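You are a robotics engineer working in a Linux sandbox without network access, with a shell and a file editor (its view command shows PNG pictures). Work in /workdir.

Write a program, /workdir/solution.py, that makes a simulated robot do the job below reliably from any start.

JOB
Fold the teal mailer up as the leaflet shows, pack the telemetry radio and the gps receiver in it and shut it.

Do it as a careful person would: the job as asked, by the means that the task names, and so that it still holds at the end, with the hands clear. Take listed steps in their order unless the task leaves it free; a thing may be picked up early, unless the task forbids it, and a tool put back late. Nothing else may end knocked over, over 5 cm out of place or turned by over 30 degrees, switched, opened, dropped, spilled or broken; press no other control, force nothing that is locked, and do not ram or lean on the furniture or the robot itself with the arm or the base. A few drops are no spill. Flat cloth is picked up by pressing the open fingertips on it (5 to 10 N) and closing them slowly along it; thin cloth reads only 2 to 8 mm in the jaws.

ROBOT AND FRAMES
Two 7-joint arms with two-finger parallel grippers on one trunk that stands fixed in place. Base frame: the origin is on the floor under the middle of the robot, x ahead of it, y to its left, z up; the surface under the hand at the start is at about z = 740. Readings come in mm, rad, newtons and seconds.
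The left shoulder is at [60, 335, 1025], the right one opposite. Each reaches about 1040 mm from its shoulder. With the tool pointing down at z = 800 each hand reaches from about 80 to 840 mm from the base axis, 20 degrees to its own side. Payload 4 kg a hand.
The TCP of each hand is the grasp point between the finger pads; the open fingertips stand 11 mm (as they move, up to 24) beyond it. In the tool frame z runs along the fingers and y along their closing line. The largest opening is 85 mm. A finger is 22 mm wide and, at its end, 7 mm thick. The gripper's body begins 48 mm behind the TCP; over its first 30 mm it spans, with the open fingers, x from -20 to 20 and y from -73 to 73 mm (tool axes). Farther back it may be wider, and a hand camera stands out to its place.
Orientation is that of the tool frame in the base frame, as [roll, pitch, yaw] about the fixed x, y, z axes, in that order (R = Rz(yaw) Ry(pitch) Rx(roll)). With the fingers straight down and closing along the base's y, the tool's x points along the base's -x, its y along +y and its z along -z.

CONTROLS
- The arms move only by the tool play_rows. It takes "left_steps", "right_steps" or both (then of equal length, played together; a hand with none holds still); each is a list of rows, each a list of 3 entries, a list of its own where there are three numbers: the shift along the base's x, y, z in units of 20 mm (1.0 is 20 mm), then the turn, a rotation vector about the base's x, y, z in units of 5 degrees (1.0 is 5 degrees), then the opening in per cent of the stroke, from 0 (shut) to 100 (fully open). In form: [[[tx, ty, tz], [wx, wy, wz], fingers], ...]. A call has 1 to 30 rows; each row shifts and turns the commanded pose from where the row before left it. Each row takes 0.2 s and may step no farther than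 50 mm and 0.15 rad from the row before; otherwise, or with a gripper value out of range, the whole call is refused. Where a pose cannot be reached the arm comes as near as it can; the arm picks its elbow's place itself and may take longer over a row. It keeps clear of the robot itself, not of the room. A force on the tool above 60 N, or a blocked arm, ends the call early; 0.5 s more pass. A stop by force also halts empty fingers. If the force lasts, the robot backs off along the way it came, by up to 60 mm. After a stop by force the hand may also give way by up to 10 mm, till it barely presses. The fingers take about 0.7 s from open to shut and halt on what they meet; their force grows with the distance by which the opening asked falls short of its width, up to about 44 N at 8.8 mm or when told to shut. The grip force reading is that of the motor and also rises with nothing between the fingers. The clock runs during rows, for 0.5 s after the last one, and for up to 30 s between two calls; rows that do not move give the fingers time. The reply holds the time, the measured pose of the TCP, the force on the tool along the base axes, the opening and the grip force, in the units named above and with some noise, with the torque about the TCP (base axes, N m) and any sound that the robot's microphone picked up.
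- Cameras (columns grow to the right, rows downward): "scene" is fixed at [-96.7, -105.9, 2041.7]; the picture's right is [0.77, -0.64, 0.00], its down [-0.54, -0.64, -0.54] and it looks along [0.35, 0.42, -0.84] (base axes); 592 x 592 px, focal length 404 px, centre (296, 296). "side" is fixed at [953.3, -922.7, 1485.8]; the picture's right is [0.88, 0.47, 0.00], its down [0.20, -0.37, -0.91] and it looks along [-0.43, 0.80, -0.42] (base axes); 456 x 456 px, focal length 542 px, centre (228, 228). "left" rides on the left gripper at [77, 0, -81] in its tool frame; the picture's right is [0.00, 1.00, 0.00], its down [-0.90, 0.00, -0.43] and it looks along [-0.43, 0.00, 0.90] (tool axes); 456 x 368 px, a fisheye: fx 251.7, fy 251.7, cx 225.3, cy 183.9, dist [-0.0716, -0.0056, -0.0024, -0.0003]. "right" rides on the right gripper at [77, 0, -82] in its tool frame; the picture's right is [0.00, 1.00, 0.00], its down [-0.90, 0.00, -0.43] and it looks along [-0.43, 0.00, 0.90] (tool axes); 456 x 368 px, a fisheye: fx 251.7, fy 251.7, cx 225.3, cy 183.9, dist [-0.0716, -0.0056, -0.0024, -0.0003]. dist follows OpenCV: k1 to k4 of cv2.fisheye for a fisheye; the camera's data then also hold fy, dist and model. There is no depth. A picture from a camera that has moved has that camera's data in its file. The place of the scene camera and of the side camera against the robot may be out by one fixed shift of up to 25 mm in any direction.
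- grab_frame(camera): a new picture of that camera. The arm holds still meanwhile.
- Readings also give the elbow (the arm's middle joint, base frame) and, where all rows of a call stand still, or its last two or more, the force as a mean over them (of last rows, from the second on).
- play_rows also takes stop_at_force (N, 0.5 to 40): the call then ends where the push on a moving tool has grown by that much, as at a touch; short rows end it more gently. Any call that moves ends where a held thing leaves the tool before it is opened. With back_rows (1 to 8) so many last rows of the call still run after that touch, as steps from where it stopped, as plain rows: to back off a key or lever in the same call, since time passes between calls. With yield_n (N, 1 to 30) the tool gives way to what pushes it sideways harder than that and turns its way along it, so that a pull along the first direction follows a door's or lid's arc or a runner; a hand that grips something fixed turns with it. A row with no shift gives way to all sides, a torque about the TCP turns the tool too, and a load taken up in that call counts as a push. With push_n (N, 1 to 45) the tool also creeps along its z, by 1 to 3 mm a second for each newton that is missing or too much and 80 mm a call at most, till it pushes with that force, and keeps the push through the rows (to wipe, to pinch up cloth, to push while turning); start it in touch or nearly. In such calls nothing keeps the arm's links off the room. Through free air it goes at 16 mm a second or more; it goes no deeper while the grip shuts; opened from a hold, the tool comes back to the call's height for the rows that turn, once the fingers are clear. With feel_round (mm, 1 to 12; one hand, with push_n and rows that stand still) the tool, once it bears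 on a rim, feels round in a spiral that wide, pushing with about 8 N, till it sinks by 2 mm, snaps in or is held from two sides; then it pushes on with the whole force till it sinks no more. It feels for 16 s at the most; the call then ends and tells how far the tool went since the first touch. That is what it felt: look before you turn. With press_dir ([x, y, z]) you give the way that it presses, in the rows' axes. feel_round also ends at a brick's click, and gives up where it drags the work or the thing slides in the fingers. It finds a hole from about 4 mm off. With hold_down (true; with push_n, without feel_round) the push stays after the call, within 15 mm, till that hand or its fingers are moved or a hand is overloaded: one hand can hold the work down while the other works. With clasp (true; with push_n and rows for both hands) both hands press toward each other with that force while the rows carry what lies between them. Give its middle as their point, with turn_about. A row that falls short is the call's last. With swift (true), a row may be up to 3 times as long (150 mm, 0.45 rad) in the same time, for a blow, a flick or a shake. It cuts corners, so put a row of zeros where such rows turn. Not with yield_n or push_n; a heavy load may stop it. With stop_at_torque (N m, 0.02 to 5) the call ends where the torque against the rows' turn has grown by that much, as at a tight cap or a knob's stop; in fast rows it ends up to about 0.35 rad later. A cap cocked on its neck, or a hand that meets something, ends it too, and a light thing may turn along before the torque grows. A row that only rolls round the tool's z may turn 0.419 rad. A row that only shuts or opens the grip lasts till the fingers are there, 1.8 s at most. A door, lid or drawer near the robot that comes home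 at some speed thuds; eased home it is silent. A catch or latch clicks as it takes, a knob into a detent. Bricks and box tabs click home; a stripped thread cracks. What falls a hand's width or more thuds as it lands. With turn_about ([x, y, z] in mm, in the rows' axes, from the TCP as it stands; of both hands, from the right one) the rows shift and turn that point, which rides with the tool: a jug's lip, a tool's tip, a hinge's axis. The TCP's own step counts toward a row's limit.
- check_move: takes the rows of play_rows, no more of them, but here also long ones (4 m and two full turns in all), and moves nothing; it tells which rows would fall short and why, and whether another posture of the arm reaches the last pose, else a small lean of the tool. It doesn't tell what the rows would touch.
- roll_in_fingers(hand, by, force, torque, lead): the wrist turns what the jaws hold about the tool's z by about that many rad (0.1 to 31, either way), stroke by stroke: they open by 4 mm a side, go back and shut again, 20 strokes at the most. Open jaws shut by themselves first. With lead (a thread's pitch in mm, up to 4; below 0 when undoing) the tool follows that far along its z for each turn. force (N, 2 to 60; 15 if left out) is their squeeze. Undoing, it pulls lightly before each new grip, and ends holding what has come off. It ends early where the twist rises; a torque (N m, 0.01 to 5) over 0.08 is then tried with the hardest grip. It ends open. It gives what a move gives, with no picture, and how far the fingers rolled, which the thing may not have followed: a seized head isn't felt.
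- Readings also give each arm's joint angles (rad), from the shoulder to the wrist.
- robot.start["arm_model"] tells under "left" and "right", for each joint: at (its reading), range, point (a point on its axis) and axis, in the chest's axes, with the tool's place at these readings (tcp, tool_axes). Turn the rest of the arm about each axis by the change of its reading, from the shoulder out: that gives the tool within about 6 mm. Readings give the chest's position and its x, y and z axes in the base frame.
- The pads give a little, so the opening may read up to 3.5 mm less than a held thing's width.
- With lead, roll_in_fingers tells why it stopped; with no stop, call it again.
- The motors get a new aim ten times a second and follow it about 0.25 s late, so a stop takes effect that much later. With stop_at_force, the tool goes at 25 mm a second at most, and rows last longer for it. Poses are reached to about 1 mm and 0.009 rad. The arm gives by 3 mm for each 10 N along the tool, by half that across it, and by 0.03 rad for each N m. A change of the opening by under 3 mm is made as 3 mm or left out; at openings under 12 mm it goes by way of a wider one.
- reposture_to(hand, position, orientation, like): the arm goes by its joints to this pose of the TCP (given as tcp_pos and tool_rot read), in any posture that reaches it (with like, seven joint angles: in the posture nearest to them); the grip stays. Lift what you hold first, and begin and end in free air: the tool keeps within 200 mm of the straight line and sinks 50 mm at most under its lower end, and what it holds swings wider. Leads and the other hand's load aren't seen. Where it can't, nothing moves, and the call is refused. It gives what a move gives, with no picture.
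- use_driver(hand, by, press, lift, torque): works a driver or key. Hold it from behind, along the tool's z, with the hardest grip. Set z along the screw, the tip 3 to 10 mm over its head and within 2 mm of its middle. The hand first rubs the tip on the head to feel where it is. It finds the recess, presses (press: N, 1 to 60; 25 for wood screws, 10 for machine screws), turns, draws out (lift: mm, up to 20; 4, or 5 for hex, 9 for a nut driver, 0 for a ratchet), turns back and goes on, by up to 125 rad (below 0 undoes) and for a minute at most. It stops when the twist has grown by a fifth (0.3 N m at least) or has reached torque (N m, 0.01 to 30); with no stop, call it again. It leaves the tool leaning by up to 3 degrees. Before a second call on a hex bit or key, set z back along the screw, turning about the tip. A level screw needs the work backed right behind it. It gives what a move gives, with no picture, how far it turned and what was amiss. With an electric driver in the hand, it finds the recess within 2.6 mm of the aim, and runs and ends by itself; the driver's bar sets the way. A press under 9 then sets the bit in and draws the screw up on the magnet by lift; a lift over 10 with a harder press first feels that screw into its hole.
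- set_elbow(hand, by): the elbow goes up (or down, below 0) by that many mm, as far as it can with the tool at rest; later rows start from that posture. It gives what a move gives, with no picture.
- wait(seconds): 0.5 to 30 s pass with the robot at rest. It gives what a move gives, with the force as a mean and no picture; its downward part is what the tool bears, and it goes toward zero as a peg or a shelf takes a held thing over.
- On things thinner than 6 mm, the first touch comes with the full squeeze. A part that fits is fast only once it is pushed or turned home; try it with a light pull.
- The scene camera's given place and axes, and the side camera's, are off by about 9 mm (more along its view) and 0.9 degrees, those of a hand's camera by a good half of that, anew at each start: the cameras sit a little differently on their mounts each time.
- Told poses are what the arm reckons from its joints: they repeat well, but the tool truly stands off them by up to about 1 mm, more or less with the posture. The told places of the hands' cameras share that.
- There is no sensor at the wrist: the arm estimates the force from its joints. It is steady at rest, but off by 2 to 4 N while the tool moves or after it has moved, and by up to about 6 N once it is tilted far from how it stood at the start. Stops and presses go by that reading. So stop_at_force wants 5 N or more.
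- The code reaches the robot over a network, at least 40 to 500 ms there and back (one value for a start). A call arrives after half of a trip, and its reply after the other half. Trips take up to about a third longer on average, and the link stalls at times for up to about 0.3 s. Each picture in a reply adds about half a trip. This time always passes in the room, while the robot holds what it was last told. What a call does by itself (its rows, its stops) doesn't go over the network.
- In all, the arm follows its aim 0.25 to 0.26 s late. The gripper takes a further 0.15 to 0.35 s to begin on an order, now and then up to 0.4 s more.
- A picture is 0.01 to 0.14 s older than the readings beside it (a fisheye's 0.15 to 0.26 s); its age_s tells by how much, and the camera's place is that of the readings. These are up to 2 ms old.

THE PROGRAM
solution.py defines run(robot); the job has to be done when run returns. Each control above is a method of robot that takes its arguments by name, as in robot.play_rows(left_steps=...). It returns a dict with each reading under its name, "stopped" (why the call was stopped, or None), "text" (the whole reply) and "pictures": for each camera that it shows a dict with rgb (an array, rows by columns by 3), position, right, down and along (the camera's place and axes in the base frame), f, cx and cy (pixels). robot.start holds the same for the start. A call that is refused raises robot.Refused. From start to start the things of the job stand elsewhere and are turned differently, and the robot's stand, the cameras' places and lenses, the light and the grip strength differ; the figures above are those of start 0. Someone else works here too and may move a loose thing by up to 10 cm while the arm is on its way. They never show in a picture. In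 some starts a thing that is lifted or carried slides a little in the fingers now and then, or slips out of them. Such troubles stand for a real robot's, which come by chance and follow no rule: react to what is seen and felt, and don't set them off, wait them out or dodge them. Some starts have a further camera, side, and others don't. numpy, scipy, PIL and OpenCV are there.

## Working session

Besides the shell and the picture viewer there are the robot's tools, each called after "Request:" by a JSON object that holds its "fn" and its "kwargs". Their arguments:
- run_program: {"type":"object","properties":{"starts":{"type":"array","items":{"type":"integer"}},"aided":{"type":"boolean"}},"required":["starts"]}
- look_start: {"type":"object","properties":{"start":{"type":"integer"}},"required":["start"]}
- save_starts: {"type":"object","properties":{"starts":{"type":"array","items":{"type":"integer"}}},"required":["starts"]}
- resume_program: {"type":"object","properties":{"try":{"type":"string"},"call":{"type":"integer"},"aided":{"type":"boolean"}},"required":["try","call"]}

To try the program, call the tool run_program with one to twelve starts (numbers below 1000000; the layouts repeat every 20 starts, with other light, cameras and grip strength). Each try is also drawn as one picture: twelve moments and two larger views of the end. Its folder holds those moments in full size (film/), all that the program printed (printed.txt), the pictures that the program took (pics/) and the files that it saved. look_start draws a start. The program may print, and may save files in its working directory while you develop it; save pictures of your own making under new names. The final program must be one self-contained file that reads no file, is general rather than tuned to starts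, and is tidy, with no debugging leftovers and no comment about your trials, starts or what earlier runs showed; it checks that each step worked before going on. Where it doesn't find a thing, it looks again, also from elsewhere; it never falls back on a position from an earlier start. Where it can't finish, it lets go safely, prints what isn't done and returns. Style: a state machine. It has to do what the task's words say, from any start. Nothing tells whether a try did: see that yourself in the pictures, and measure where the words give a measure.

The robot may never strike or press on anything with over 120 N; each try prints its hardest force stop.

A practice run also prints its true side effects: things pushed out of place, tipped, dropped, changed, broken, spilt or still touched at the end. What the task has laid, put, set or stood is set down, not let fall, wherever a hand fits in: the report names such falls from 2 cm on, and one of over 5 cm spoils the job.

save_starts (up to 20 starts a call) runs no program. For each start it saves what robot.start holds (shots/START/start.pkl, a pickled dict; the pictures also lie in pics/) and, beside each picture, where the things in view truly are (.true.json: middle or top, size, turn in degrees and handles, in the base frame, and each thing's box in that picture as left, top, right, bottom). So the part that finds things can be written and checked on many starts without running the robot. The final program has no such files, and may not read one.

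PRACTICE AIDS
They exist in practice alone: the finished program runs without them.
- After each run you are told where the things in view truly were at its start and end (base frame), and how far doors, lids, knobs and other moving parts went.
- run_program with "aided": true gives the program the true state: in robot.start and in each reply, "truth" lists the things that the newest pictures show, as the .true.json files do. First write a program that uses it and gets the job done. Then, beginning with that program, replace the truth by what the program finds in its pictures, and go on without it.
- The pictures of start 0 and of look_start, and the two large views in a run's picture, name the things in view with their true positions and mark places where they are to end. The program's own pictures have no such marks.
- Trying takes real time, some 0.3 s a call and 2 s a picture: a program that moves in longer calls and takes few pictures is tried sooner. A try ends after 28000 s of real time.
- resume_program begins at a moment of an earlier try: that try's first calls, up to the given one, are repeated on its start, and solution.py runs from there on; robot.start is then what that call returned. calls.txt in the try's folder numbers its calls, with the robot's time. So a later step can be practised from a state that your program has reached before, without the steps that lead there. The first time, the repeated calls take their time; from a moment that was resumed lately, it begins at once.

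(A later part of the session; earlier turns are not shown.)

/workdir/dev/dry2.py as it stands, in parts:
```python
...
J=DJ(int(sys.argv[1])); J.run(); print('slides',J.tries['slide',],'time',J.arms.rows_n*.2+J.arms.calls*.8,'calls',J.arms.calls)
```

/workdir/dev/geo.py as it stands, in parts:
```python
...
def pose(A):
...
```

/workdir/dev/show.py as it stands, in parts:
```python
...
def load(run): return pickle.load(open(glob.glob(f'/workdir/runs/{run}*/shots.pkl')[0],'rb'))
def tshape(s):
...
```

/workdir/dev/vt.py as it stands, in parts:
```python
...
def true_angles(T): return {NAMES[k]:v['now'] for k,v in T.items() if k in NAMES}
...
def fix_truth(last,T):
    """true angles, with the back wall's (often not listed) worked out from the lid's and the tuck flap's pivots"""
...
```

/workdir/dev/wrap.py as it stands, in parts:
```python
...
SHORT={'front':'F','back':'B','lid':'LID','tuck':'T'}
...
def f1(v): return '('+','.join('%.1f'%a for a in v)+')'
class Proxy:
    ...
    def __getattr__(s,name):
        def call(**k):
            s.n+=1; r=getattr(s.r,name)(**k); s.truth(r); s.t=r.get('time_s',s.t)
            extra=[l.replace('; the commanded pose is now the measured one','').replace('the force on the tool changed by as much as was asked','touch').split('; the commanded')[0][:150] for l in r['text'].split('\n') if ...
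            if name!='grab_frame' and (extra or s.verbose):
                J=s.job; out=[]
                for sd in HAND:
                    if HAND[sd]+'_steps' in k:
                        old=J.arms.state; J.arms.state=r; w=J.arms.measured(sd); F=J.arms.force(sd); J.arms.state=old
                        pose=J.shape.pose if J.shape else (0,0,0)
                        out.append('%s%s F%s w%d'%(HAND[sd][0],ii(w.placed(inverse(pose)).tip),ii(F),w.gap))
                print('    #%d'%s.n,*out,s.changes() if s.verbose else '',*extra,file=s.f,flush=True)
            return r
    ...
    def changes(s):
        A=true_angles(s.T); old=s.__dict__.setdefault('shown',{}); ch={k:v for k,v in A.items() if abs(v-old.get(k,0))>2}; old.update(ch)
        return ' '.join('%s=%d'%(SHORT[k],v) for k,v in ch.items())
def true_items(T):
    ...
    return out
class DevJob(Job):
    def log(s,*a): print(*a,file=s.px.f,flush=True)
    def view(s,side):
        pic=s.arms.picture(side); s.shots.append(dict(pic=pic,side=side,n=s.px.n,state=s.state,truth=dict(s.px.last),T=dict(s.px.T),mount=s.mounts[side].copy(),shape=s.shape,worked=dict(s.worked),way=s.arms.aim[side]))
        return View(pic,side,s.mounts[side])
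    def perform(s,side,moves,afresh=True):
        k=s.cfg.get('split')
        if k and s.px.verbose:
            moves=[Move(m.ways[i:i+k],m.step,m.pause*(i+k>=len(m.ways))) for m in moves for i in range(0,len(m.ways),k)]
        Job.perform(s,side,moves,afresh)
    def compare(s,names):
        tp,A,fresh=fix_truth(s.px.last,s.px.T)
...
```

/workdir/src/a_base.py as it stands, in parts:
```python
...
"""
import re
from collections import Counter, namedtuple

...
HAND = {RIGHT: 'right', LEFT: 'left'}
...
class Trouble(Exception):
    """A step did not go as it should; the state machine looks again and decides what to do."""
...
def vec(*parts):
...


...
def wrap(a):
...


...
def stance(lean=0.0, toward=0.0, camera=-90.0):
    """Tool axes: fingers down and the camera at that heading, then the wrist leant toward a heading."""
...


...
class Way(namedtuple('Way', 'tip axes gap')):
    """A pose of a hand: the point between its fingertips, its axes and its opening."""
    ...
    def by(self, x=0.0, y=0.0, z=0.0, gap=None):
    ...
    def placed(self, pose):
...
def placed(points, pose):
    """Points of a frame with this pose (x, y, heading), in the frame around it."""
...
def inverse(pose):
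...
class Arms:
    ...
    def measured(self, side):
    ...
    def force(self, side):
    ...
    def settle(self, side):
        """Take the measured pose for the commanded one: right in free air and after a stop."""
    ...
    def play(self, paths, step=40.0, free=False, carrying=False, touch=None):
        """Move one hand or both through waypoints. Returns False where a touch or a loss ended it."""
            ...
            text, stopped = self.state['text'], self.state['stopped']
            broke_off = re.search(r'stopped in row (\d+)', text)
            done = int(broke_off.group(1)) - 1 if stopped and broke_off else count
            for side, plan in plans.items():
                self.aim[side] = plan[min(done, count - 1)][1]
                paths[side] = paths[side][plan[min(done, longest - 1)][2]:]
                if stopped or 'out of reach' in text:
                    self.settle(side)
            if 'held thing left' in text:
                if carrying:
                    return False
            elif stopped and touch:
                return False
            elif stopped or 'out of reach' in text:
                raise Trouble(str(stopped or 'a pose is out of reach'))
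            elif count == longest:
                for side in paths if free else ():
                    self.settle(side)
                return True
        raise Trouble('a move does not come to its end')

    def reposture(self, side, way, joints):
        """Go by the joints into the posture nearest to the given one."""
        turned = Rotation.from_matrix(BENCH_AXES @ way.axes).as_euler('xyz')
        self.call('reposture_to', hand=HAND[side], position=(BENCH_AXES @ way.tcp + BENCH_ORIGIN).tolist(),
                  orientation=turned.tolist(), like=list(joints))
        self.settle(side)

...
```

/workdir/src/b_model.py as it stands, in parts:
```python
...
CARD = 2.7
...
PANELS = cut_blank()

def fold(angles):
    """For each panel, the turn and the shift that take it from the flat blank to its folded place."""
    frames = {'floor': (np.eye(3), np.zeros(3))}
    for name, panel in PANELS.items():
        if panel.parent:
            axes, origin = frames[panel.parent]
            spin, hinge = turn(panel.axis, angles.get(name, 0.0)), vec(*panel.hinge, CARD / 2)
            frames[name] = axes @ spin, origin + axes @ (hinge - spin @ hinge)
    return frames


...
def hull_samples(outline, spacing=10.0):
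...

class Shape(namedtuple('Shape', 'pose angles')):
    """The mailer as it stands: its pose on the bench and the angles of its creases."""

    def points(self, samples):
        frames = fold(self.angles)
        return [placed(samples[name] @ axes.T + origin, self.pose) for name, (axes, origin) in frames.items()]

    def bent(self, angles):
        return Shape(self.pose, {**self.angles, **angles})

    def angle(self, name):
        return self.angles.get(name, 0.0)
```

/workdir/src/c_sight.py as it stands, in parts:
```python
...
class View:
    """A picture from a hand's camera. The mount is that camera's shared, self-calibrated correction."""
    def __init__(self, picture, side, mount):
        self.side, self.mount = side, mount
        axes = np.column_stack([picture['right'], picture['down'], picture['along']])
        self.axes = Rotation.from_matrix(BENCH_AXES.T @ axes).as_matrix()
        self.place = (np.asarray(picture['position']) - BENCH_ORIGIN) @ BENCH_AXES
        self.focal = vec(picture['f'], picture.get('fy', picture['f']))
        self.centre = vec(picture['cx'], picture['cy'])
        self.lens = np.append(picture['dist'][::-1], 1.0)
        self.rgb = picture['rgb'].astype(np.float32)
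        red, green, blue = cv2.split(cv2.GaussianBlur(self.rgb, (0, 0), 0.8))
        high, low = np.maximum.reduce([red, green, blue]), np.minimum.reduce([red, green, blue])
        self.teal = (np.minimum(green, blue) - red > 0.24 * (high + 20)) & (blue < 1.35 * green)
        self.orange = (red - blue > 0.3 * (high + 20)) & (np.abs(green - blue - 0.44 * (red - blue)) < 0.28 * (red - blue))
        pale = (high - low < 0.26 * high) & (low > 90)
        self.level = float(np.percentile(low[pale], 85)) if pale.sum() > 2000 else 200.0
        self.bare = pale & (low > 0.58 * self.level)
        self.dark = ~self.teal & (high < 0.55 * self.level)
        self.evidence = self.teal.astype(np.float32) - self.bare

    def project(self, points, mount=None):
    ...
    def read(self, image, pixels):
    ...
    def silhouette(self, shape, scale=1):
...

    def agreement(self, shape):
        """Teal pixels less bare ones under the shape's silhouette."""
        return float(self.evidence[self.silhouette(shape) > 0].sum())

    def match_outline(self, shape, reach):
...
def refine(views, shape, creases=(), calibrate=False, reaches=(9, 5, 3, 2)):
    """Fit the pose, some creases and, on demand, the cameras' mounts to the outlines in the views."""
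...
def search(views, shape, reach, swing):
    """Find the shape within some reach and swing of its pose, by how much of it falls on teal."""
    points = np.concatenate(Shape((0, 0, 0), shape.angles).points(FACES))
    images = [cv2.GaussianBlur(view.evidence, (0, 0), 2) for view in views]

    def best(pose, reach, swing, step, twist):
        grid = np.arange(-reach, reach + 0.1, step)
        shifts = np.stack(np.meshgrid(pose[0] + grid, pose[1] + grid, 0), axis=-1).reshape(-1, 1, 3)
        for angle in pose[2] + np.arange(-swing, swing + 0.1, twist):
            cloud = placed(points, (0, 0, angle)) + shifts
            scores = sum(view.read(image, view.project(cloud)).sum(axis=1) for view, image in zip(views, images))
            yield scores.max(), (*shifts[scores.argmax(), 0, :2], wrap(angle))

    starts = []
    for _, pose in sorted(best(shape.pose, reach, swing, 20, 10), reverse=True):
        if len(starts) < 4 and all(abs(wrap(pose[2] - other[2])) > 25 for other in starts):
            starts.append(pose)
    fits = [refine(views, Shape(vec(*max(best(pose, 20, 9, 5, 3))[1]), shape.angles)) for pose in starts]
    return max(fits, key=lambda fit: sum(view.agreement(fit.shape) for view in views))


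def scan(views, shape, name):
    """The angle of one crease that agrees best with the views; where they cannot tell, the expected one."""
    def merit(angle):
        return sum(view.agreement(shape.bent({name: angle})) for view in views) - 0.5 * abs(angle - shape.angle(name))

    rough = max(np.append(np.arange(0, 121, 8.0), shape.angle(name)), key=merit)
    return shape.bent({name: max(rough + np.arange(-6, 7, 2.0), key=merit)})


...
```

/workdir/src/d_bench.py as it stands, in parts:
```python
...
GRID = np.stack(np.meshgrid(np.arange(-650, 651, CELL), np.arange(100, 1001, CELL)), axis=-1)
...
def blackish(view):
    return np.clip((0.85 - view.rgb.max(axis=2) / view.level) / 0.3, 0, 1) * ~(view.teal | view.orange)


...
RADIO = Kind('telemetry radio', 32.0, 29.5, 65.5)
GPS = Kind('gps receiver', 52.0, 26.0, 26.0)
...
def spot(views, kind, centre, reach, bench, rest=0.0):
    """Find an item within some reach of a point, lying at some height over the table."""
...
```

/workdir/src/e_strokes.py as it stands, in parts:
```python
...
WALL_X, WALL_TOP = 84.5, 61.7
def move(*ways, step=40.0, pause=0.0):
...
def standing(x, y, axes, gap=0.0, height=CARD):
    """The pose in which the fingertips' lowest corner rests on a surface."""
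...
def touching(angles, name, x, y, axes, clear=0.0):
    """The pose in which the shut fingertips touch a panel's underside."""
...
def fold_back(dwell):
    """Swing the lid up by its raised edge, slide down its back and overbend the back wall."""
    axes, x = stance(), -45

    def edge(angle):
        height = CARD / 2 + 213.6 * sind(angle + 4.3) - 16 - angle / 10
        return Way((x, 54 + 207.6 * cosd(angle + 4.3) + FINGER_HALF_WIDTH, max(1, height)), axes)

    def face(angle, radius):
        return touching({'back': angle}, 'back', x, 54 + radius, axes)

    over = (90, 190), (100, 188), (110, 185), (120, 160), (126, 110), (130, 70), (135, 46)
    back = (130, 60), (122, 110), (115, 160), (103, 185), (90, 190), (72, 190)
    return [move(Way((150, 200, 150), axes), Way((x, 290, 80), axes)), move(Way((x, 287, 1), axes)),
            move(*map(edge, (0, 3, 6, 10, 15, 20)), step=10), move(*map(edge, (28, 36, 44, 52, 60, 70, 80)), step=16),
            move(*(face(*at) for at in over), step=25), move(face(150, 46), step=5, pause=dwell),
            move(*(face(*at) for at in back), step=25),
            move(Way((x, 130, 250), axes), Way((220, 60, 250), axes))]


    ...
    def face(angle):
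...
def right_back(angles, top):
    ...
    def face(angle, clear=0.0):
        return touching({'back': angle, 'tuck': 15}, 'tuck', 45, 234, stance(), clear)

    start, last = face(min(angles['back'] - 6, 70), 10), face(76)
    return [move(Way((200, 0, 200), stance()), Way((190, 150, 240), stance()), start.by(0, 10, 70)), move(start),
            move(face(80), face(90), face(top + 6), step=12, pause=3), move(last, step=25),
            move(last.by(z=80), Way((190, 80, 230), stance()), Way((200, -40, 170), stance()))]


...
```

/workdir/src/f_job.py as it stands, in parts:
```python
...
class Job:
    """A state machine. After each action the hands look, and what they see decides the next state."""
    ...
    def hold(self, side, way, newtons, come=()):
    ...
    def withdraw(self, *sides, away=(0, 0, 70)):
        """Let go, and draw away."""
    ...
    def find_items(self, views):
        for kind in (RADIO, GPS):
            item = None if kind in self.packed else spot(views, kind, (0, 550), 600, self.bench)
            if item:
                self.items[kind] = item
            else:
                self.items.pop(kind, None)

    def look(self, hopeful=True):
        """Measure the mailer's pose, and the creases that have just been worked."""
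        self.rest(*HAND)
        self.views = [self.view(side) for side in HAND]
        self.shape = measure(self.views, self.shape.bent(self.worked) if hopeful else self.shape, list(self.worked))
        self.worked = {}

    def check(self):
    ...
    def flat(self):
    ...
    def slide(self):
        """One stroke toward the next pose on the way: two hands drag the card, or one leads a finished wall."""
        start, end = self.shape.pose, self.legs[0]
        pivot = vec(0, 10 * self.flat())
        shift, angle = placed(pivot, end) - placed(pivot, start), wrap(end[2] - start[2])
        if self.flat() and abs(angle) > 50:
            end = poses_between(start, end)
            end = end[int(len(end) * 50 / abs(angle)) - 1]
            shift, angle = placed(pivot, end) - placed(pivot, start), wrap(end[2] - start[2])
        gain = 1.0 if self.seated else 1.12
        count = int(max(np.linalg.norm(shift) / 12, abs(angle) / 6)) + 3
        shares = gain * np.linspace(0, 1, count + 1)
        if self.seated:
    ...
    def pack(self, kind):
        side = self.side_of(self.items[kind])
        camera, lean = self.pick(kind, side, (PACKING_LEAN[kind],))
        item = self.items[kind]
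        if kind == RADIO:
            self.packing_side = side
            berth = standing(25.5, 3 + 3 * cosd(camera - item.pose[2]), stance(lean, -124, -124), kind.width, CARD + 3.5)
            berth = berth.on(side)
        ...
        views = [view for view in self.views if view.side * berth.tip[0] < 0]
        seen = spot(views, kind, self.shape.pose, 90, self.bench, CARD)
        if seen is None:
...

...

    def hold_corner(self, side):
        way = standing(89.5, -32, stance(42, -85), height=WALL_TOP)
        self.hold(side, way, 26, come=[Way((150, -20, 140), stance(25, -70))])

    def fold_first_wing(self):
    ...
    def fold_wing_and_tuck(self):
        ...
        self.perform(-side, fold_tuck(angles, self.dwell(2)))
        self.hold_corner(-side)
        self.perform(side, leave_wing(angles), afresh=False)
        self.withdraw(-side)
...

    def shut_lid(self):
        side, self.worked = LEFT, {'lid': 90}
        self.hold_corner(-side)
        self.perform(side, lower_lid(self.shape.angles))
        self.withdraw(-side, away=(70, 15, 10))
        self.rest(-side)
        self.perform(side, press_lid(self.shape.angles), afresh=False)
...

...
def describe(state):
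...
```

View /workdir/v/a.png

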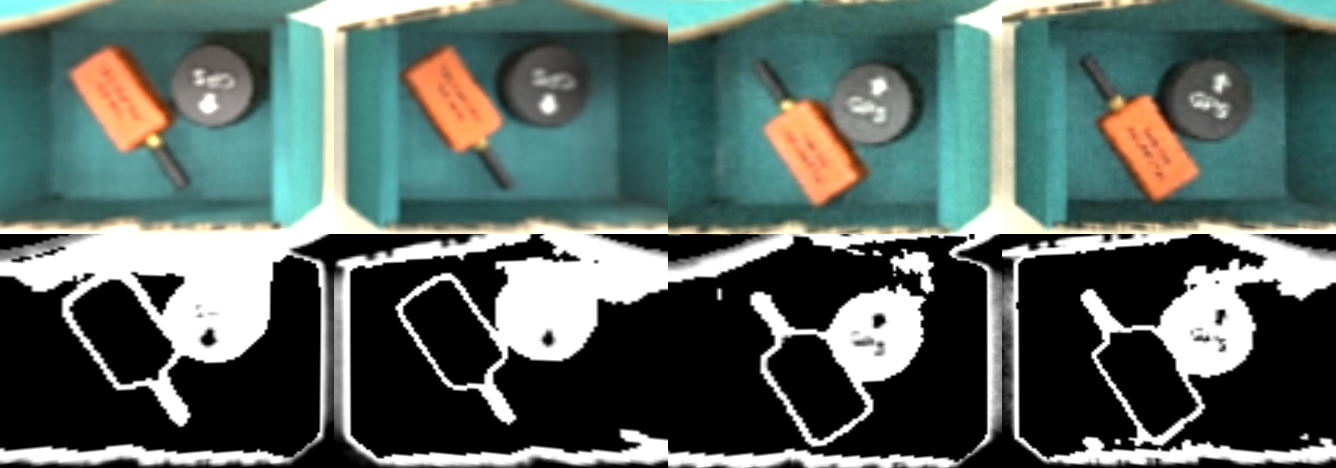

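```bash
cd /workdir; python3 - <<'E'
p='src/c_sight.py'; s=open(p).read()
def rep(a,b):
    global s
    assert s.count(a)==1,(a,s.count(a))
    s=s.replace(a,b)
rep('''    def agreement(self, shape):
        """Teal pixels less bare ones under the shape's silhouette."""
        return float(self.evidence[self.silhouette(shape) > 0].sum())
''','''    def cover(self, shape, names, mask=None):
        """The pixels that some panels cover, roughly but fast, added to those of a mask."""
        mask = np.zeros(self.teal.shape, np.uint8) if mask is None else mask.copy()
        for plate in shape.points(PLATES, names):
            corners = [np.round(self.project(plate) * 16).astype(np.int32)]
            cv2.fillPoly(mask, corners, 1, shift=4)
        return mask

    def agreement(self, mask):
        """Teal pixels less bare ones under a mask."""
        return float(cv2.sumElems(self.evidence * mask)[0])
''')
rep("sum(view.agreement(fit.shape) for view in views))","sum(view.agreement(view.cover(fit.shape, PANELS)) for view in views))")
i=s.index('def scan(')
s=s[:i]+'''def scan(views, shape, names):
    """The angles of some creases that agree best with the views; where they cannot tell, the expected ones."""
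    moving = [name for name in PANELS if set(lineage(name)) & set(names)]
    fixed = [view.cover(shape, [name for name in PANELS if name not in moving]) for view in views]
    expected = vec(*map(shape.angle, names))

    def merit(angles):
        bent = shape.bent(dict(zip(names, angles)))
        return (sum(view.agreement(view.cover(bent, moving, mask)) for view, mask in zip(views, fixed))
                - 2 * np.abs(angles - expected).sum())

    def round_about(centre, offsets):
        return [centre + step for step in itertools.product(offsets, repeat=len(names))]

    rough = sorted(round_about(0 * expected, np.arange(0, 113, 7.0)), key=merit)[-3:] + [expected]
    best = max((angles for centre in rough for angles in round_about(centre, (-4, -2, 0, 2, 4))), key=merit)
    return shape.bent(dict(zip(names, best)))


def measure(views, shape, doubtful):
    """The mailer's shape, from about where it should be and with some creases in doubt."""
    chain = [name for name in ('back', 'lid') if name in doubtful]
    groups = [chain] * bool(chain) + [[name] for name in doubtful if name not in chain]
    for reach in (0, 140):
        seen = (search(views, shape, reach, 40) if reach else refine(views, shape, reaches=(14, 9, 5))).shape
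        for names in groups:
            seen = scan(views, seen, names)
        fit = refine(views, seen, [name for name in doubtful if seen.angle(name) > 2], reaches=(6, 4, 3, 2))
        if fit.edges > 60 and fit.share > 0.7:
            return fit.shape
    raise Trouble('the mailer is not seen where and as it should be')
'''
rep('''        pale = (high''','''        self.neutral = np.clip((0.22 - (green - red) / (green + 8)) / 0.1, 0, 1) * ~self.orange
        pale = (high''')
rep("        self.dark = ~self.teal & (high < 0.55 * self.level)\n","")
open(p,'w').write(s)
p='src/d_bench.py'; s=open(p).read()
rep("* ~(view.teal | view.orange)","* view.neutral")
open(p,'w').write(s)
p='src/a_base.py'; s=open(p).read()
rep("import re\n","import itertools\nimport re\n")
open(p,'w').write(s)
p='src/b_model.py'; s=open(p).read()
rep('''    def points(self, samples):
        frames = fold(self.angles)
        return [placed(samples[name] @ axes.T + origin, self.pose) for name, (axes, origin) in frames.items()]
''','''    def points(self, samples, names=PANELS):
        frames = fold(self.angles)
        return [placed(samples[name] @ frames[name][0].T + frames[name][1], self.pose) for name in names]
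''')
rep('''

class Shape(''','''PLATES = {name: hull_samples(panel.outline, 30.0).mean(axis=0) for name, panel in PANELS.items()}


class Shape(''')
rep('''def fold(angles):''','''def lineage(name):
    return [name] + lineage(PANELS[name].parent) if name else []


def fold(angles):''')
open(p,'w').write(s)
E
cat > dev/evalv.py <<'E'
"""evalv.py runs...: re-measure all looks, starting from the truth of the look before"""
import sys; sys.path.insert(0,'/workdir/dev')
from show import *
def looks(run):
    S=load(run); prev=None
    for a,b in zip(S,S[1:]):
        if a['side']==1 and b['side']==-1 and b['n']==a['n']+1 and a['state'][0]!='survey': yield a,b
def one(args):
    run,a,b=args
    p,A,fresh=fix_truth({**a['truth'],**b['truth']},b['T'])
    if p is None: return ''
    V=[View(s['pic'],s['side'],s['mount']) for s in(a,b)]
    w=dict(a['worked']); sh=a['shape']
    base={k:(A[k] if k in A and abs(A[k]-sh.angle(k))>14 and k not in w else sh.angle(k)) for k in set(sh.angles)}
    sh=Shape(sh.pose,base).bent(w); doubt=list(w)
    if sh.angle('back')>10: doubt+=[k for k in('back','lid') if k not in doubt]
    t=time.time()
    try: m=measure(V,sh,doubt)
    except Trouble: return f'{run} #{a["n"]} FAIL'
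    e=(*(m.pose-p)[:2],wrap(m.pose[2]-p[2])); bad=[k for k in doubt if k in A and abs(m.angle(k)-A[k])>TH]
    if bad or max(map(abs,e))>1.6 or ALL: return f'{run} #{a["n"]} {describe(a["state"])} err{f1(e)} '+' '.join('%s=%d/%d%s'%(SHORT[k],m.angle(k),A.get(k,-99),'' if k in fresh else '?') for k in (doubt if ALL else bad))+' %.1fs'%(time.time()-t)
    return ''
TH=float(os.environ.get('TH',5)); ALL=os.environ.get('ALL')
if __name__=='__main__':
    from multiprocessing import Pool
    cv2.setNumThreads(1)
    jobs=[(os.path.basename(os.path.dirname(f)),a,b) for r in sys.argv[1:] for f in sorted(glob.glob(f'/workdir/runs/{r}*/shots.pkl')) for a,b in looks(os.path.basename(os.path.dirname(f))+'/../'+os.path.basename(os.path.dirname(f)))]
    with Pool(2) as P: out=P.map(one,jobs)
    print('\n'.join(filter(None,out))); print(len(jobs),'looks')
E
sed -i "s#def load(run): .*#def load(run): return pickle.load(open((glob.glob(f'/workdir/runs/{run}/shots.pkl') or glob.glob(f'/workdir/runs/{run}*/shots.pkl'))[0],'rb'))#" dev/show.py; sed -i "s#looks(os.path.basename(os.path.dirname(f))+'/../'+os.path.basename(os.path.dirname(f)))#looks(os.path.basename(os.path.dirname(f)))#" dev/evalv.py; export OMP_NUM_THREADS=1 OPENBLAS_NUM_THREADS=1; time python3 dev/evalv.py 033 034
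```

```text
033_start5 #67 raise lid err(0.2,0.7,-0.0) T=11/19 0.6s
033_start5 #76 slide err(0.0,-0.2,0.0) LID=8/3 0.6s
033_start5 #222 roll wall right err(2.2,-0.0,0.3)  0.7s
033_start5 #329 shut lid err(1.6,0.5,0.4)  0.6s
034_start0 #103 raise lid err(-0.6,1.0,0.1) T=13/18 0.7s
034_start0 #112 slide err(-0.4,0.7,0.1) LID=11/5 0.6s
034_start0 #132 raise front err(-0.2,1.0,0.1) LID=11/5 0.7s
034_start0 #146 bend inner right err(-0.1,0.8,0.2) LID=12/5 0.7s
034_start0 #160 bend inner left err(0.3,0.7,0.1) LID=12/5 0.7s
034_start0 #181 fold ears left err(0.2,0.7,0.1) LID=11/5 0.7s
034_start2 #122 raise front err(-0.6,-0.1,0.1) F=-2/3? LID=105/39 0.7s
034_start2 #221 fold ears left err(-0.3,0.7,0.2) LBE=84/73 0.7s
034_start9 #97 raise front err(0.3,0.2,0.0) LID=10/3 0.7s
034_start9 #265 pack telemetry radio err(-0.1,0.1,-0.1) LID=-4/1 0.7s
034_start9 #278 pack gps receiver err(-0.0,0.2,-0.2) LID=-4/1 0.6s
78 looks
real	0m23.465s
user	0m45.929s
sys	0m0.258s
```

```bash
cd /workdir; python3 - <<'E'
def rep(a,b):
    global s
    assert s.count(a)==1,(a,s.count(a))
    s=s.replace(a,b)
p='src/e_strokes.py'; s=open(p).read()
rep('''    """Swing the lid up by its raised edge, slide down its back and overbend the back wall."""''',
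'''    """Swing the lid up by its raised edge, slide down its back and overbend the back wall.

    The way down is a zigzag, so that friction acts along the creases and does not buckle the lid's.
    """''')
rep('''    def face(angle, radius):
        return touching({'back': angle}, 'back', x, 54 + radius, axes)

    over = (90, 190), (100, 188), (110, 185), (120, 160), (126, 110), (130, 70), (135, 46)
''','''    def face(angle, radius, aside=0):
        return touching({'back': angle}, 'back', x + aside, 54 + radius, axes)

    over = ((90, 190), (100, 188), (110, 185), (115, 172, 80), (119, 156), (122, 136, 80), (125, 112), (128, 84, 80),
            (135, 46))
''')
rep('''        return touching({'back': angle, 'tuck': 15}, 'tuck', 45, 234, stance(), clear)

    start, last = face(min(angles['back'] - 6, 70), 10), face(76)
    return [move(Way((200, 0, 200), stance()), Way((190, 150, 240), stance()), start.by(0, 10, 70)), move(start),
            move(face(80), face(90), face(top + 6), step=12, pause=3), move(last, step=25),
            move(last.by(z=80), Way((190, 80, 230), stance()), Way((200, -40, 170), stance()))]
''','''        return touching({'back': angle, 'tuck': 15}, 'tuck', 45, 234, axes, clear)

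    axes = stance(30, 0, -110)
    start, last = face(min(angles['back'] - 4, 72), 10), face(76)
    return [move(Way((200, 10, 200), axes), Way((190, start.tip[1], 230), axes), start.by(50, 0, 20)), move(start),
            move(face(80), face(90), face(top + 6), step=12, pause=3), move(last, step=25),
            move(last.by(40, 0, 50), Way((190, 80, 230), axes), Way((200, -30, 170), axes))]
''')
open(p,'w').write(s)
p='src/a_base.py'; s=open(p).read()
rep('''            if 'held thing left' in text:
                if carrying:
                    return False
''','''            if stopped:
                self.bear_down_again([side for side in HAND if side not in paths])
            if 'held thing left' in text:
                if carrying:
                    return False
''')
rep('''    def reposture(self''','''    def bear_down_again(self, sides):
        """A stop also takes the load off a hand that was holding the work down."""
        for side in sides:
            aim = self.aim[side]
            if self.measured(side).tip[2] - aim.tip[2] > 4 and self.force(side)[2] < 9:
                self.settle(side)
                self.play({side: [aim] * 2}, step=4)

    def reposture(self''')
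open(p,'w').write(s)
p='src/f_job.py'; s=open(p).read()
rep('''        pivot = vec(0, 10 * self.flat())
''','''        pivot = vec(0, 10 if self.flat() else -15)
''')
rep('''        self.views = [self.view(side) for side in HAND]
        self.shape = measure(self.views, self.shape.bent(self.worked) if hopeful else self.shape, list(self.worked))
''','''        self.views = [self.view(side) for side in HAND]
        loose = [] if self.flat() or self.seated else ['back', 'lid']
        self.shape = measure(self.views, self.shape.bent(self.worked) if hopeful else self.shape, {*self.worked, *loose})
''')
rep('''        for kind in (RADIO, GPS):
            item = None if kind in self.packed else spot(views, kind, (0, 550), 600, self.bench)
''','''        for kind in {RADIO, GPS} - self.packed:
            item = spot(views, kind, (0, 550), 600, self.bench)
''')
open(p,'w').write(s)
p='src/c_sight.py'; s=open(p).read()
rep("[[name] for name in doubtful if name not in chain]","[[name] for name in PANELS if name in doubtful and name not in chain]")
open(p,'w').write(s)
p='dev/wrap.py'; s=open(p).read()
rep("k=s.cfg.get('split')","k=s.cfg.get('split',{}).get(s.state[0])")
rep("if HAND[sd]+'_steps' in k:","if HAND[sd]+'_steps' in k or extra and 'heard' not in extra[0] and J.arms.aim[sd].tip[2]<70:")
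rep("        A=true_angles(s.T); old=","        A=fix_truth(s.last,s.T)[1]; old=")
rep("            if name!='grab_frame' and (extra or s.verbose):","            if name!='grab_frame' and (extra or s.verbose and s.job.performing):")
rep("        Job.perform(s,side,moves,afresh)\n","        s.performing=True; Job.perform(s,side,moves,afresh); s.performing=False\n")
rep("class DevJob(Job):\n","class DevJob(Job):\n    performing=False\n")
rep("        return ' '.join('%s=%d'%(SHORT[k],v) for k,v in ch.items())","""        p=fix_truth(s.last,s.T)[0]; d=None if p is None else placed(p[:2],inverse(s.job.shape.pose))
        return ' '.join('%s=%d'%(SHORT[k],v) for k,v in ch.items())+('' if p is None else ' |%d,%d,%d'%tuple(np.round([*d,wrap(p[2]-s.job.shape.pose[2])])))""")
open(p,'w').write(s)
E
python3 dev/dry2.py 5 30 500 0 | grep -v "^  roll\|^  pack"; cat > v/t8.py <<'E'
import sys; sys.path.insert(0,'/workdir/dev')
from show import *
import d_bench
class B: inland=np.ones(GRID.shape[:2])
for run,ns in (('034_start9',(278,279)),('033',(248,249,264,265))):
    S=load(run)
    for n in ns:
        s=min(S,key=lambda s:abs(s['n']-n)); v=View(s['pic'],s['side'],s['mount']); sh=tshape(s); T=true_items(s['T'])
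        it=spot([v],GPS,sh.pose,90,B,CARD+3); r=spot([v],RADIO,sh.pose,90,B,CARD+3)
        print(n,it and it.pose[:2]-T[GPS][0][:2], r and (placed((18,0),r.pose)-T[RADIO][0][:2],r.pose[2]-T[RADIO][1]))
E
python3 v/t8.py
```

```text
start [-51.1 502.1   2.2] lid 1 [ 40. 380.   0.] wall [ 30. 500.   0.] [array([-278.8,  666.9,  153. ]), array([282., 496.,   0.])]
  park gps receiver [340. 490.   0.]
  bend_inner 1 | card wris 2.8 l(100,0,67)
  bend_inner -1 | card wris 2.8 r(-100,0,67)
  fold_ears 1 | card pad -4.8 l(-84,-4,28)
  fold_first_wing | card out 1.8 r(32,-29,4)
  fold_wing_and_tuck | card in 3.8 l(33,-30,5) | card pad -4.9 r(46,52,101) | card pad 1.5 l(-89,-31,70)
  shut_lid | j4 0.0 r(136,-21,86) | card pad 1.5 r(89,-31,70) | HAND 7.8 r(89,-31,79)out+/cam | UNREACH j4 -2.3 r(159,-16,89)
The mailer is folded, packed and shut.
slides 2 time 565.6 calls 220
278 [0.  1.1] (array([1.3, 1.2]), np.float64(4.520004841510342))
279 [1.  1.1] (array([ 1.6, -0.3]), np.float64(0.9872414772747788))
248 [-3.7 -1.9] (array([-0.8, -2.3]), np.float64(0.21266482728998426))
249 [0.3 0.1] (array([2. , 0.9]), np.float64(-0.6295745650188564))
264 [-2.9 -1. ] (array([-0.4, -0.5]), np.float64(-0.28990133280393593))
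265 [0.1 1. ] (array([ 23.2, -32.9]), np.float64(-167.6317899847033))
```

```bash
cd /workdir; python3 - <<'E'
def rep(a,b):
    global s
    assert s.count(a)==1,(a,s.count(a))
    s=s.replace(a,b)
p='src/f_job.py'; s=open(p).read()
rep('''    def hold_corner(self, side):
        way = standing(89.5, -32, stance(42, -85), height=WALL_TOP)
        self.hold(side, way, 26, come=[Way((150, -20, 140), stance(25, -70))])
''','''    def hold_corner(self, side, lean):
        way = standing(89.5, -32, stance(lean, -85), height=WALL_TOP)
        self.hold(side, way, 26, come=[Way((150, -20, 140), stance(15, -70))])
''')
rep('''        self.hold_corner(-side)
        self.perform(side, leave_wing''','''        self.hold_corner(-side, 22)
        self.perform(side, leave_wing''')
rep('''        side, self.worked = LEFT, {'lid': 90}
        self.hold_corner(-side)
''','''        side, self.worked = RIGHT if self.shape.pose[0] > 0 else LEFT, {'lid': 90}
        self.hold_corner(-side, 42)
''')
rep("self.withdraw(-side, away=(70, 15, 10))\n","self.withdraw(-side, away=(30, 0, 0))\n        self.perform(-side, [move(Way((175, -15, 110), stance(20, -50)))])\n")
rep("spot(views, kind, self.shape.pose, 90, self.bench, CARD)","spot(views, kind, self.shape.pose, 90, self.bench, CARD + 3)")
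open(p,'w').write(s)
E
python3 dev/dry2.py 5 -90 495 12 | grep -v "^  roll\|^  pack"; ./dv "verbose=('raise_front','roll_wall','shut_lid'),split={'shut_lid':3}"
```

```text
start [-51.1 502.1   2.2] lid 1 [ 40. 380.   0.] wall [-90. 495.  12.] [array([282., 496.,   0.]), array([-278.8,  666.9,  153. ])]
  park telemetry radio [-350.   670.   141.4]
  bend_inner 1 | card wris 2.8 l(100,0,67)
  bend_inner -1 | card wris 2.8 r(-100,0,67)
  fold_ears 1 | card pad -4.8 l(-84,-5,28)
  fold_first_wing | card out 1.7 r(33,-29,4)
  fold_wing_and_tuck | card in 3.9 l(34,-29,5) | card pad -4.9 r(47,52,101) | card pad 1.3 l(-89,-31,67)
  shut_lid | card pad 1.5 r(89,-32,70) | HAND 7.8 r(89,-32,79)out+/cam
The mailer is folded, packed and shut.
slides 2 time 567.4000000000001 calls 221
```

Request:
{"fn": "run_program", "kwargs": {"starts": [5,2,9,4], "aided": true}}

```text
start 5: the program ran to its end; ended at 1034 s after 525 calls; force stops 0; side effects: none; picture: runs/036_start5/film.png
truly, at the start (base frame, mm): teal mailer middle [502.0, 51.0, 741.0], turned -88.0 degrees; telemetry radio middle [673.0, 293.0, 748.0], turned 66.0 degrees; teal mailer inside top [506.0, 51.0, 743.0], turned -88.0 degrees; gps receiver middle [495.0, -283.0, 748.0], turned -111.0 degrees; teal mailer left inner wall middle [495.0, 234.0, 741.0], turned to 0.0 degrees (shut 90.0, open 0.0); teal mailer left wall top middle [496.0, 202.0, 741.0], turned to 0.0 degrees (shut 90.0, open 0.0); teal mailer left outer wall middle [498.0, 169.0, 741.0], turned to -0.0 degrees (shut 90.0, open 0.0); teal mailer left back ear middle [580.0, 163.0, 741.0], turned to 0.0 degrees (shut 90.0, open 0.0); teal mailer left front ear middle [416.0, 156.0, 741.0], turned to -0.0 degrees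 (shut 90.0, open 0.0); teal mailer left lid wing middle [664.0, 156.0, 741.0], turned to 0.0 degrees (shut 90.0, open 0.0); teal mailer right inner wall middle [509.0, -132.0, 741.0], turned to 0.0 degrees (shut 90.0, open 0.0); teal mailer back wall middle [586.0, 54.0, 741.0], turned to -0.0 degrees (shut 90.0, open 0.0); teal mailer front wall middle [419.0, 48.0, 741.0], turned to 0.0 degrees (shut 90.0, open 0.0); teal mailer right wall top middle [508.0, -100.0, 741.0], turned to 0.0 degrees (shut 90.0, open 0.0); teal mailer right outer wall middle [507.0, -67.0, 741.0], turned to -0.0 degrees (shut 90.0, open 0.0); teal mailer lid middle [668.0, 57.0, 741.0], turned to -0.0 degrees (shut 90.0, open 0.0)
truly, at the end (base frame, mm): teal mailer middle [505.0, -4.0, 741.0], turned -91.0 degrees; telemetry radio middle [504.0, 58.0, 751.0], turned 12.0 degrees; teal mailer inside top [509.0, -4.0, 743.0], turned -91.0 degrees; gps receiver middle [517.0, 17.0, 751.0], turned -99.0 degrees; teal mailer right lid wing middle [528.0, -76.0, 848.0], turned to 102.7 degrees (shut 90.0, open 0.0); teal mailer left lid wing middle [530.0, 69.0, 848.0], turned to 99.6 degrees (shut 90.0, open 0.0); teal mailer tuck flap middle [514.0, -4.0, 909.0], turned to 64.9 degrees (shut 90.0, open 0.0); teal mailer right wall top middle [504.0, -89.0, 801.0], turned to 87.8 degrees (shut 90.0, open 0.0); teal mailer left wall top middle [506.0, 81.0, 801.0], turned to 84.2 degrees (shut 90.0, open 0.0); teal mailer lid middle [550.0, -5.0, 852.0], turned to 11.8 degrees (shut 90.0, open 0.0); teal mailer right outer wall middle [504.0, -92.0, 771.0], turned to 89.5 degrees (shut 90.0, open 0.0); teal mailer right back ear middle [534.0, -89.0, 770.0], turned to 89.5 degrees (shut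 90.0, open 0.0); teal mailer right inner wall middle [504.0, -85.0, 772.0], turned to 91.5 degrees (shut 90.0, open 0.0); teal mailer left outer wall middle [507.0, 85.0, 771.0], turned to 89.5 degrees (shut 90.0, open 0.0); teal mailer left inner wall middle [506.0, 78.0, 772.0], turned to 95.1 degrees (shut 90.0, open 0.0); teal mailer right front ear middle [473.0, -88.0, 770.0], turned to 89.5 degrees (shut 90.0, open 0.0)
truly, parts that move: teal mailer left inner wall turns from 90 (shut) to 0 (open) degrees: 0 at the start, 0 to 131.9 on the way, 95.1 at the end; teal mailer left wall top turns from 90 (shut) to 0 (open) degrees: 0 at the start, 0 to 92.7 on the way, 84.2 at the end; teal mailer left outer wall turns from 90 (shut) to 0 (open) degrees: -0 at the start, -0.1 to 91.1 on the way, 89.5 at the end; teal mailer left back ear turns from 90 (shut) to 0 (open) degrees: 0 at the start, -19.1 to 159.7 on the way, 89.5 at the end; teal mailer left front ear turns from 90 (shut) to 0 (open) degrees: -0 at the start, -14.8 to 172 on the way, 89.5 at the end; teal mailer left lid wing turns from 90 (shut) to 0 (open) degrees: 0 at the start, 0 to 172 on the way, 99.6 at the end; teal mailer right inner wall turns from 90 (shut) to 0 (open) degrees: 0 at the start, 0 to 133.7 on the way, 91.5 at the end; teal mailer back wall turns from 90 (shut) to 0 (open) degrees: -0 at the start, -0 to 144.8 on the way, 89.4 at the end
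fold wing and tuck: the mailer is not seen where and as it should be
fold wing and tuck: something lies under the fingertips
fold wing and tuck: something lies under the fingertips
slide: the mailer is not seen where and as it should be
check: the mailer is not seen where and as it should be
slide: the mailer is not seen where and as it should be
check: the mailer is not seen where and as it should be
slide: the mailer is not seen where and as it should be
check: the mailer is not seen where and as it should be
slide: the mailer is not seen where and as it should be
check: the mailer is not seen where and as it should be
slide: the mailer is not seen where and as it should be
check: the mailer is not seen where and as it should be
slide: the mailer is not seen where and as it should be
check: the mailer is not seen where and as it should be
slide: the mailer is not seen where and as it should be
check: the mailer is not seen where and as it should be
slide: the mailer is not seen where and as it should be
check: the mailer is not seen where and as it should be
Not done: "survey" keeps failing, so the mailer is left unfinished.

start 2: the program ran to its end; ended at 706 s after 344 calls; force stops 0; side effects: none; picture: runs/036_start2/film.png
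truly, at the start (base frame, mm): teal mailer middle [584.0, 25.0, 741.0], turned -62.0 degrees; telemetry radio middle [368.0, 195.0, 748.0], turned -73.0 degrees; teal mailer inside top [587.0, 27.0, 743.0], turned -62.0 degrees; gps receiver middle [807.0, -212.0, 748.0], turned 103.0 degrees; teal mailer left inner wall middle [497.0, 186.0, 741.0], turned to 0.0 degrees (shut 90.0, open 0.0); teal mailer left wall top middle [512.0, 158.0, 741.0], turned to 0.0 degrees (shut 90.0, open 0.0); teal mailer left outer wall middle [527.0, 129.0, 741.0], turned to -0.0 degrees (shut 90.0, open 0.0); teal mailer left back ear middle [604.0, 160.0, 741.0], turned to 0.0 degrees (shut 90.0, open 0.0); teal mailer left front ear middle [460.0, 82.0, 741.0], turned to -0.0 degrees (shut 90.0, open 0.0); teal mailer left lid wing middle [683.0, 191.0, 741.0], turned to 0.0 degrees (shut 90.0, open 0.0); teal mailer back wall middle [657.0, 65.0, 741.0], turned to -0.0 degrees (shut 90.0, open 0.0); teal mailer front wall middle [510.0, -15.0, 741.0], turned to 0.0 degrees (shut 90.0, open 0.0); teal mailer lid middle [729.0, 104.0, 741.0], turned to -0.0 degrees (shut 90.0, open 0.0); teal mailer right front ear middle [563.0, -110.0, 741.0], turned to -0.0 degrees (shut 90.0, open 0.0); leaflet middle [821.0, 349.0, 873.0], turned -42.0 degrees; teal mailer tuck flap middle [798.0, 141.0, 741.0], turned to -0.0 degrees (shut 90.0, open 0.0)
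truly, at the end (base frame, mm): teal mailer middle [494.0, 97.0, 741.0], turned -84.0 degrees; telemetry radio middle [484.0, 115.0, 751.0], turned -140.0 degrees; teal mailer inside top [498.0, 97.0, 743.0], turned -84.0 degrees; gps receiver middle [504.0, 74.0, 751.0], turned 105.0 degrees; teal mailer left wall top middle [485.0, 182.0, 801.0], turned to 77.0 degrees (shut 90.0, open 0.0); teal mailer right wall top middle [502.0, 12.0, 801.0], turned to 84.0 degrees (shut 90.0, open 0.0); teal mailer left lid wing middle [486.0, 170.0, 784.0], turned to 100.4 degrees (shut 90.0, open 0.0); teal mailer left outer wall middle [485.0, 185.0, 771.0], turned to 89.7 degrees (shut 90.0, open 0.0); teal mailer left back ear middle [515.0, 184.0, 770.0], turned to 89.5 degrees (shut 90.0, open 0.0); teal mailer right lid wing middle [500.0, 25.0, 784.0], turned to 103.3 degrees (shut 90.0, open 0.0); teal mailer left inner wall middle [486.0, 178.0, 773.0], turned to 102.1 degrees (shut 90.0, open 0.0); teal mailer right outer wall middle [502.0, 9.0, 771.0], turned to 89.6 degrees (shut 90.0, open 0.0); teal mailer right back ear middle [532.0, 15.0, 770.0], turned to 89.5 degrees (shut 90.0, open 0.0); teal mailer right inner wall middle [502.0, 16.0, 772.0], turned to 95.3 degrees (shut 90.0, open 0.0); teal mailer left front ear middle [455.0, 179.0, 769.0], turned to 89.5 degrees (shut 90.0, open 0.0); teal mailer right front ear middle [472.0, 9.0, 769.0], turned to 89.5 degrees (shut 90.0, open 0.0)
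truly, parts that move: teal mailer left inner wall turns from 90 (shut) to 0 (open) degrees: 0 at the start, 0 to 127.7 on the way, 102.1 at the end; teal mailer left wall top turns from 90 (shut) to 0 (open) degrees: 0 at the start, 0 to 80.4 on the way, 77 at the end; teal mailer left outer wall turns from 90 (shut) to 0 (open) degrees: -0 at the start, -0 to 91.1 on the way, 89.7 at the end; teal mailer left back ear turns from 90 (shut) to 0 (open) degrees: 0 at the start, -17.8 to 160.6 on the way, 89.5 at the end; teal mailer left front ear turns from 90 (shut) to 0 (open) degrees: -0 at the start, -10.1 to 164.3 on the way, 89.5 at the end; teal mailer left lid wing turns from 90 (shut) to 0 (open) degrees: 0 at the start, 0 to 172 on the way, 100.4 at the end; teal mailer back wall turns from 90 (shut) to 0 (open) degrees: -0 at the start, -0 to 144.3 on the way, 90.3 at the end; teal mailer front wall turns from 90 (shut) to 0 (open) degrees: 0 at the start, 0 to 139.7 on the way, 90.3 at the end
The mailer is folded, packed and shut.

start 9: the program ran to its end; ended at 876 s after 375 calls; force stops 0; side effects: none; picture: runs/036_start9/film.png
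truly, at the start (base frame, mm): teal mailer middle [493.0, 52.0, 741.0], turned -97.0 degrees; telemetry radio middle [593.0, 336.0, 748.0], turned -71.0 degrees; teal mailer inside top [497.0, 51.0, 743.0], turned -97.0 degrees; gps receiver middle [533.0, -284.0, 748.0], turned 85.0 degrees; teal mailer right wall top middle [476.0, -98.0, 741.0], turned to 0.0 degrees (shut 90.0, open 0.0); teal mailer right inner wall middle [472.0, -130.0, 741.0], turned to 0.0 degrees (shut 90.0, open 0.0); teal mailer right outer wall middle [479.0, -65.0, 741.0], turned to -0.0 degrees (shut 90.0, open 0.0); teal mailer right front ear middle [399.0, -47.0, 741.0], turned to -0.0 degrees (shut 90.0, open 0.0); teal mailer right back ear middle [562.0, -65.0, 741.0], turned to 0.0 degrees (shut 90.0, open 0.0); teal mailer left inner wall middle [514.0, 234.0, 741.0], turned to 0.0 degrees (shut 90.0, open 0.0); teal mailer left wall top middle [510.0, 202.0, 741.0], turned to 0.0 degrees (shut 90.0, open 0.0); teal mailer left outer wall middle [506.0, 169.0, 741.0], turned to -0.0 degrees (shut 90.0, open 0.0); teal mailer left front ear middle [424.0, 169.0, 741.0], turned to -0.0 degrees (shut 90.0, open 0.0); teal mailer front wall middle [410.0, 61.0, 741.0], turned to 0.0 degrees (shut 90.0, open 0.0); teal mailer back wall middle [576.0, 42.0, 741.0], turned to -0.0 degrees (shut 90.0, open 0.0); teal mailer left back ear middle [587.0, 150.0, 741.0], turned to 0.0 degrees (shut 90.0, open 0.0)
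truly, at the end (base frame, mm): teal mailer middle [499.0, 5.0, 741.0], turned -94.0 degrees; telemetry radio middle [496.0, 27.0, 751.0], turned -150.0 degrees; teal mailer inside top [503.0, 5.0, 743.0], turned -94.0 degrees; gps receiver middle [514.0, -26.0, 751.0], turned 75.0 degrees; teal mailer left wall top middle [506.0, 90.0, 801.0], turned to 82.5 degrees (shut 90.0, open 0.0); teal mailer right wall top middle [493.0, -79.0, 801.0], turned to 86.7 degrees (shut 90.0, open 0.0); teal mailer left outer wall middle [506.0, 94.0, 771.0], turned to 89.6 degrees (shut 90.0, open 0.0); teal mailer right outer wall middle [493.0, -83.0, 771.0], turned to 89.5 degrees (shut 90.0, open 0.0); teal mailer left lid wing middle [505.0, 78.0, 778.0], turned to 100.8 degrees (shut 90.0, open 0.0); teal mailer left back ear middle [535.0, 88.0, 769.0], turned to 89.5 degrees (shut 90.0, open 0.0); teal mailer left inner wall middle [505.0, 87.0, 772.0], turned to 96.8 degrees (shut 90.0, open 0.0); teal mailer right back ear middle [523.0, -82.0, 769.0], turned to 89.5 degrees (shut 90.0, open 0.0); teal mailer right lid wing middle [494.0, -66.0, 778.0], turned to 103.3 degrees (shut 90.0, open 0.0); teal mailer right inner wall middle [493.0, -76.0, 772.0], turned to 92.6 degrees (shut 90.0, open 0.0); teal mailer left front ear middle [475.0, 93.0, 770.0], turned to 89.8 degrees (shut 90.0, open 0.0); teal mailer right front ear middle [462.0, -77.0, 770.0], turned to 89.5 degrees (shut 90.0, open 0.0)
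truly, parts that move: teal mailer right wall top turns from 90 (shut) to 0 (open) degrees: 0 at the start, 0 to 88.1 on the way, 86.7 at the end; teal mailer right inner wall turns from 90 (shut) to 0 (open) degrees: 0 at the start, 0 to 132.8 on the way, 92.6 at the end; teal mailer right outer wall turns from 90 (shut) to 0 (open) degrees: -0 at the start, -0 to 90.5 on the way, 89.5 at the end; teal mailer right front ear turns from 90 (shut) to 0 (open) degrees: -0 at the start, -10.9 to 166.7 on the way, 89.5 at the end; teal mailer right back ear turns from 90 (shut) to 0 (open) degrees: 0 at the start, -18.4 to 160.7 on the way, 89.5 at the end; teal mailer left inner wall turns from 90 (shut) to 0 (open) degrees: 0 at the start, 0 to 131.8 on the way, 96.8 at the end; teal mailer left wall top turns from 90 (shut) to 0 (open) degrees: 0 at the start, 0 to 86.9 on the way, 82.5 at the end; teal mailer left outer wall turns from 90 (shut) to 0 (open) degrees: -0 at the start, -0.1 to 91.3 on the way, 89.6 at the end
The mailer is folded, packed and shut.

start 4: the program ran to its end; ended at 1194 s after 504 calls; force stops 0; side effects: none; picture: runs/036_start4/film.png
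truly, at the start (base frame, mm): teal mailer middle [573.0, 41.0, 741.0], turned 25.0 degrees; telemetry radio middle [707.0, 335.0, 748.0], turned -61.0 degrees; teal mailer inside top [571.0, 45.0, 743.0], turned 25.0 degrees; gps receiver middle [646.0, -132.0, 748.0], turned -80.0 degrees; teal mailer left front ear middle [508.0, -79.0, 741.0], turned to -0.0 degrees (shut 90.0, open 0.0); teal mailer tuck flap middle [472.0, 263.0, 741.0], turned to -0.0 degrees (shut 90.0, open 0.0); teal mailer front wall middle [607.0, -35.0, 741.0], turned to 0.0 degrees (shut 90.0, open 0.0); teal mailer left wall top middle [435.0, -22.0, 741.0], turned to 0.0 degrees (shut 90.0, open 0.0); teal mailer left outer wall middle [465.0, -8.0, 741.0], turned to -0.0 degrees (shut 90.0, open 0.0); teal mailer left inner wall middle [406.0, -35.0, 741.0], turned to 0.0 degrees (shut 90.0, open 0.0); teal mailer right lid wing middle [593.0, 233.0, 741.0], turned to 0.0 degrees (shut 90.0, open 0.0); teal mailer lid middle [504.0, 191.0, 741.0], turned to -0.0 degrees (shut 90.0, open 0.0); teal mailer left back ear middle [440.0, 71.0, 741.0], turned to 0.0 degrees (shut 90.0, open 0.0); teal mailer left lid wing middle [414.0, 151.0, 741.0], turned to 0.0 degrees (shut 90.0, open 0.0); teal mailer right front ear middle [706.0, 11.0, 741.0], turned to -0.0 degrees (shut 90.0, open 0.0); teal mailer right back ear middle [637.0, 161.0, 741.0], turned to 0.0 degrees (shut 90.0, open 0.0)
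truly, at the end (base frame, mm): teal mailer middle [631.0, -248.0, 741.0], turned -74.0 degrees; telemetry radio middle [610.0, -193.0, 751.0], turned -158.0 degrees; teal mailer inside top [635.0, -247.0, 743.0], turned -74.0 degrees; gps receiver middle [648.0, -225.0, 751.0], turned -31.0 degrees; teal mailer tuck flap middle [632.0, -247.0, 905.0], turned to 68.5 degrees (shut 90.0, open 0.0); teal mailer left lid wing middle [631.0, -173.0, 846.0], turned to 102.4 degrees (shut 90.0, open 0.0); teal mailer lid middle [670.0, -237.0, 851.0], turned to 14.8 degrees (shut 90.0, open 0.0); teal mailer left wall top middle [608.0, -166.0, 801.0], turned to 82.1 degrees (shut 90.0, open 0.0); teal mailer left front ear middle [578.0, -174.0, 770.0], turned to 89.5 degrees (shut 90.0, open 0.0); teal mailer right lid wing middle [669.0, -312.0, 846.0], turned to 102.6 degrees (shut 90.0, open 0.0); teal mailer front wall middle [578.0, -262.0, 771.0], turned to 89.5 degrees (shut 90.0, open 0.0); teal mailer left inner wall middle [609.0, -169.0, 772.0], turned to 97.2 degrees (shut 90.0, open 0.0); teal mailer left outer wall middle [607.0, -163.0, 771.0], turned to 89.6 degrees (shut 90.0, open 0.0); teal mailer left back ear middle [637.0, -158.0, 770.0], turned to 89.5 degrees (shut 90.0, open 0.0); teal mailer right wall top middle [654.0, -330.0, 801.0], turned to 84.5 degrees (shut 90.0, open 0.0); teal mailer back wall middle [683.0, -233.0, 771.0], turned to 90.0 degrees (shut 90.0, open 0.0)
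truly, parts that move: teal mailer left front ear turns from 90 (shut) to 0 (open) degrees: -0 at the start, -9.8 to 166.7 on the way, 89.5 at the end; teal mailer tuck flap turns from 90 (shut) to 0 (open) degrees: -0 at the start, -0 to 115.7 on the way, 68.5 at the end; teal mailer front wall turns from 90 (shut) to 0 (open) degrees: 0 at the start, -0.1 to 139.5 on the way, 89.5 at the end; teal mailer left wall top turns from 90 (shut) to 0 (open) degrees: 0 at the start, 0 to 85.8 on the way, 82.1 at the end; teal mailer left outer wall turns from 90 (shut) to 0 (open) degrees: -0 at the start, -0.1 to 91.4 on the way, 89.6 at the end; teal mailer left inner wall turns from 90 (shut) to 0 (open) degrees: 0 at the start, 0 to 128.2 on the way, 97.2 at the end; teal mailer right lid wing turns from 90 (shut) to 0 (open) degrees: 0 at the start, -17.4 to 172 on the way, 102.6 at the end; teal mailer lid turns from 90 (shut) to 0 (open) degrees: -0 at the start, -1.4 to 36.4 on the way, 14.8 at the end
fold first wing: something lies under the fingertips
fold first wing: something lies under the fingertips
fold wing and tuck: the mailer is not seen where and as it should be
fold wing and tuck: something lies under the fingertips
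fold wing and tuck: something lies under the fingertips
Not done: "slide" keeps failing, so the mailer is left unfinished.
```

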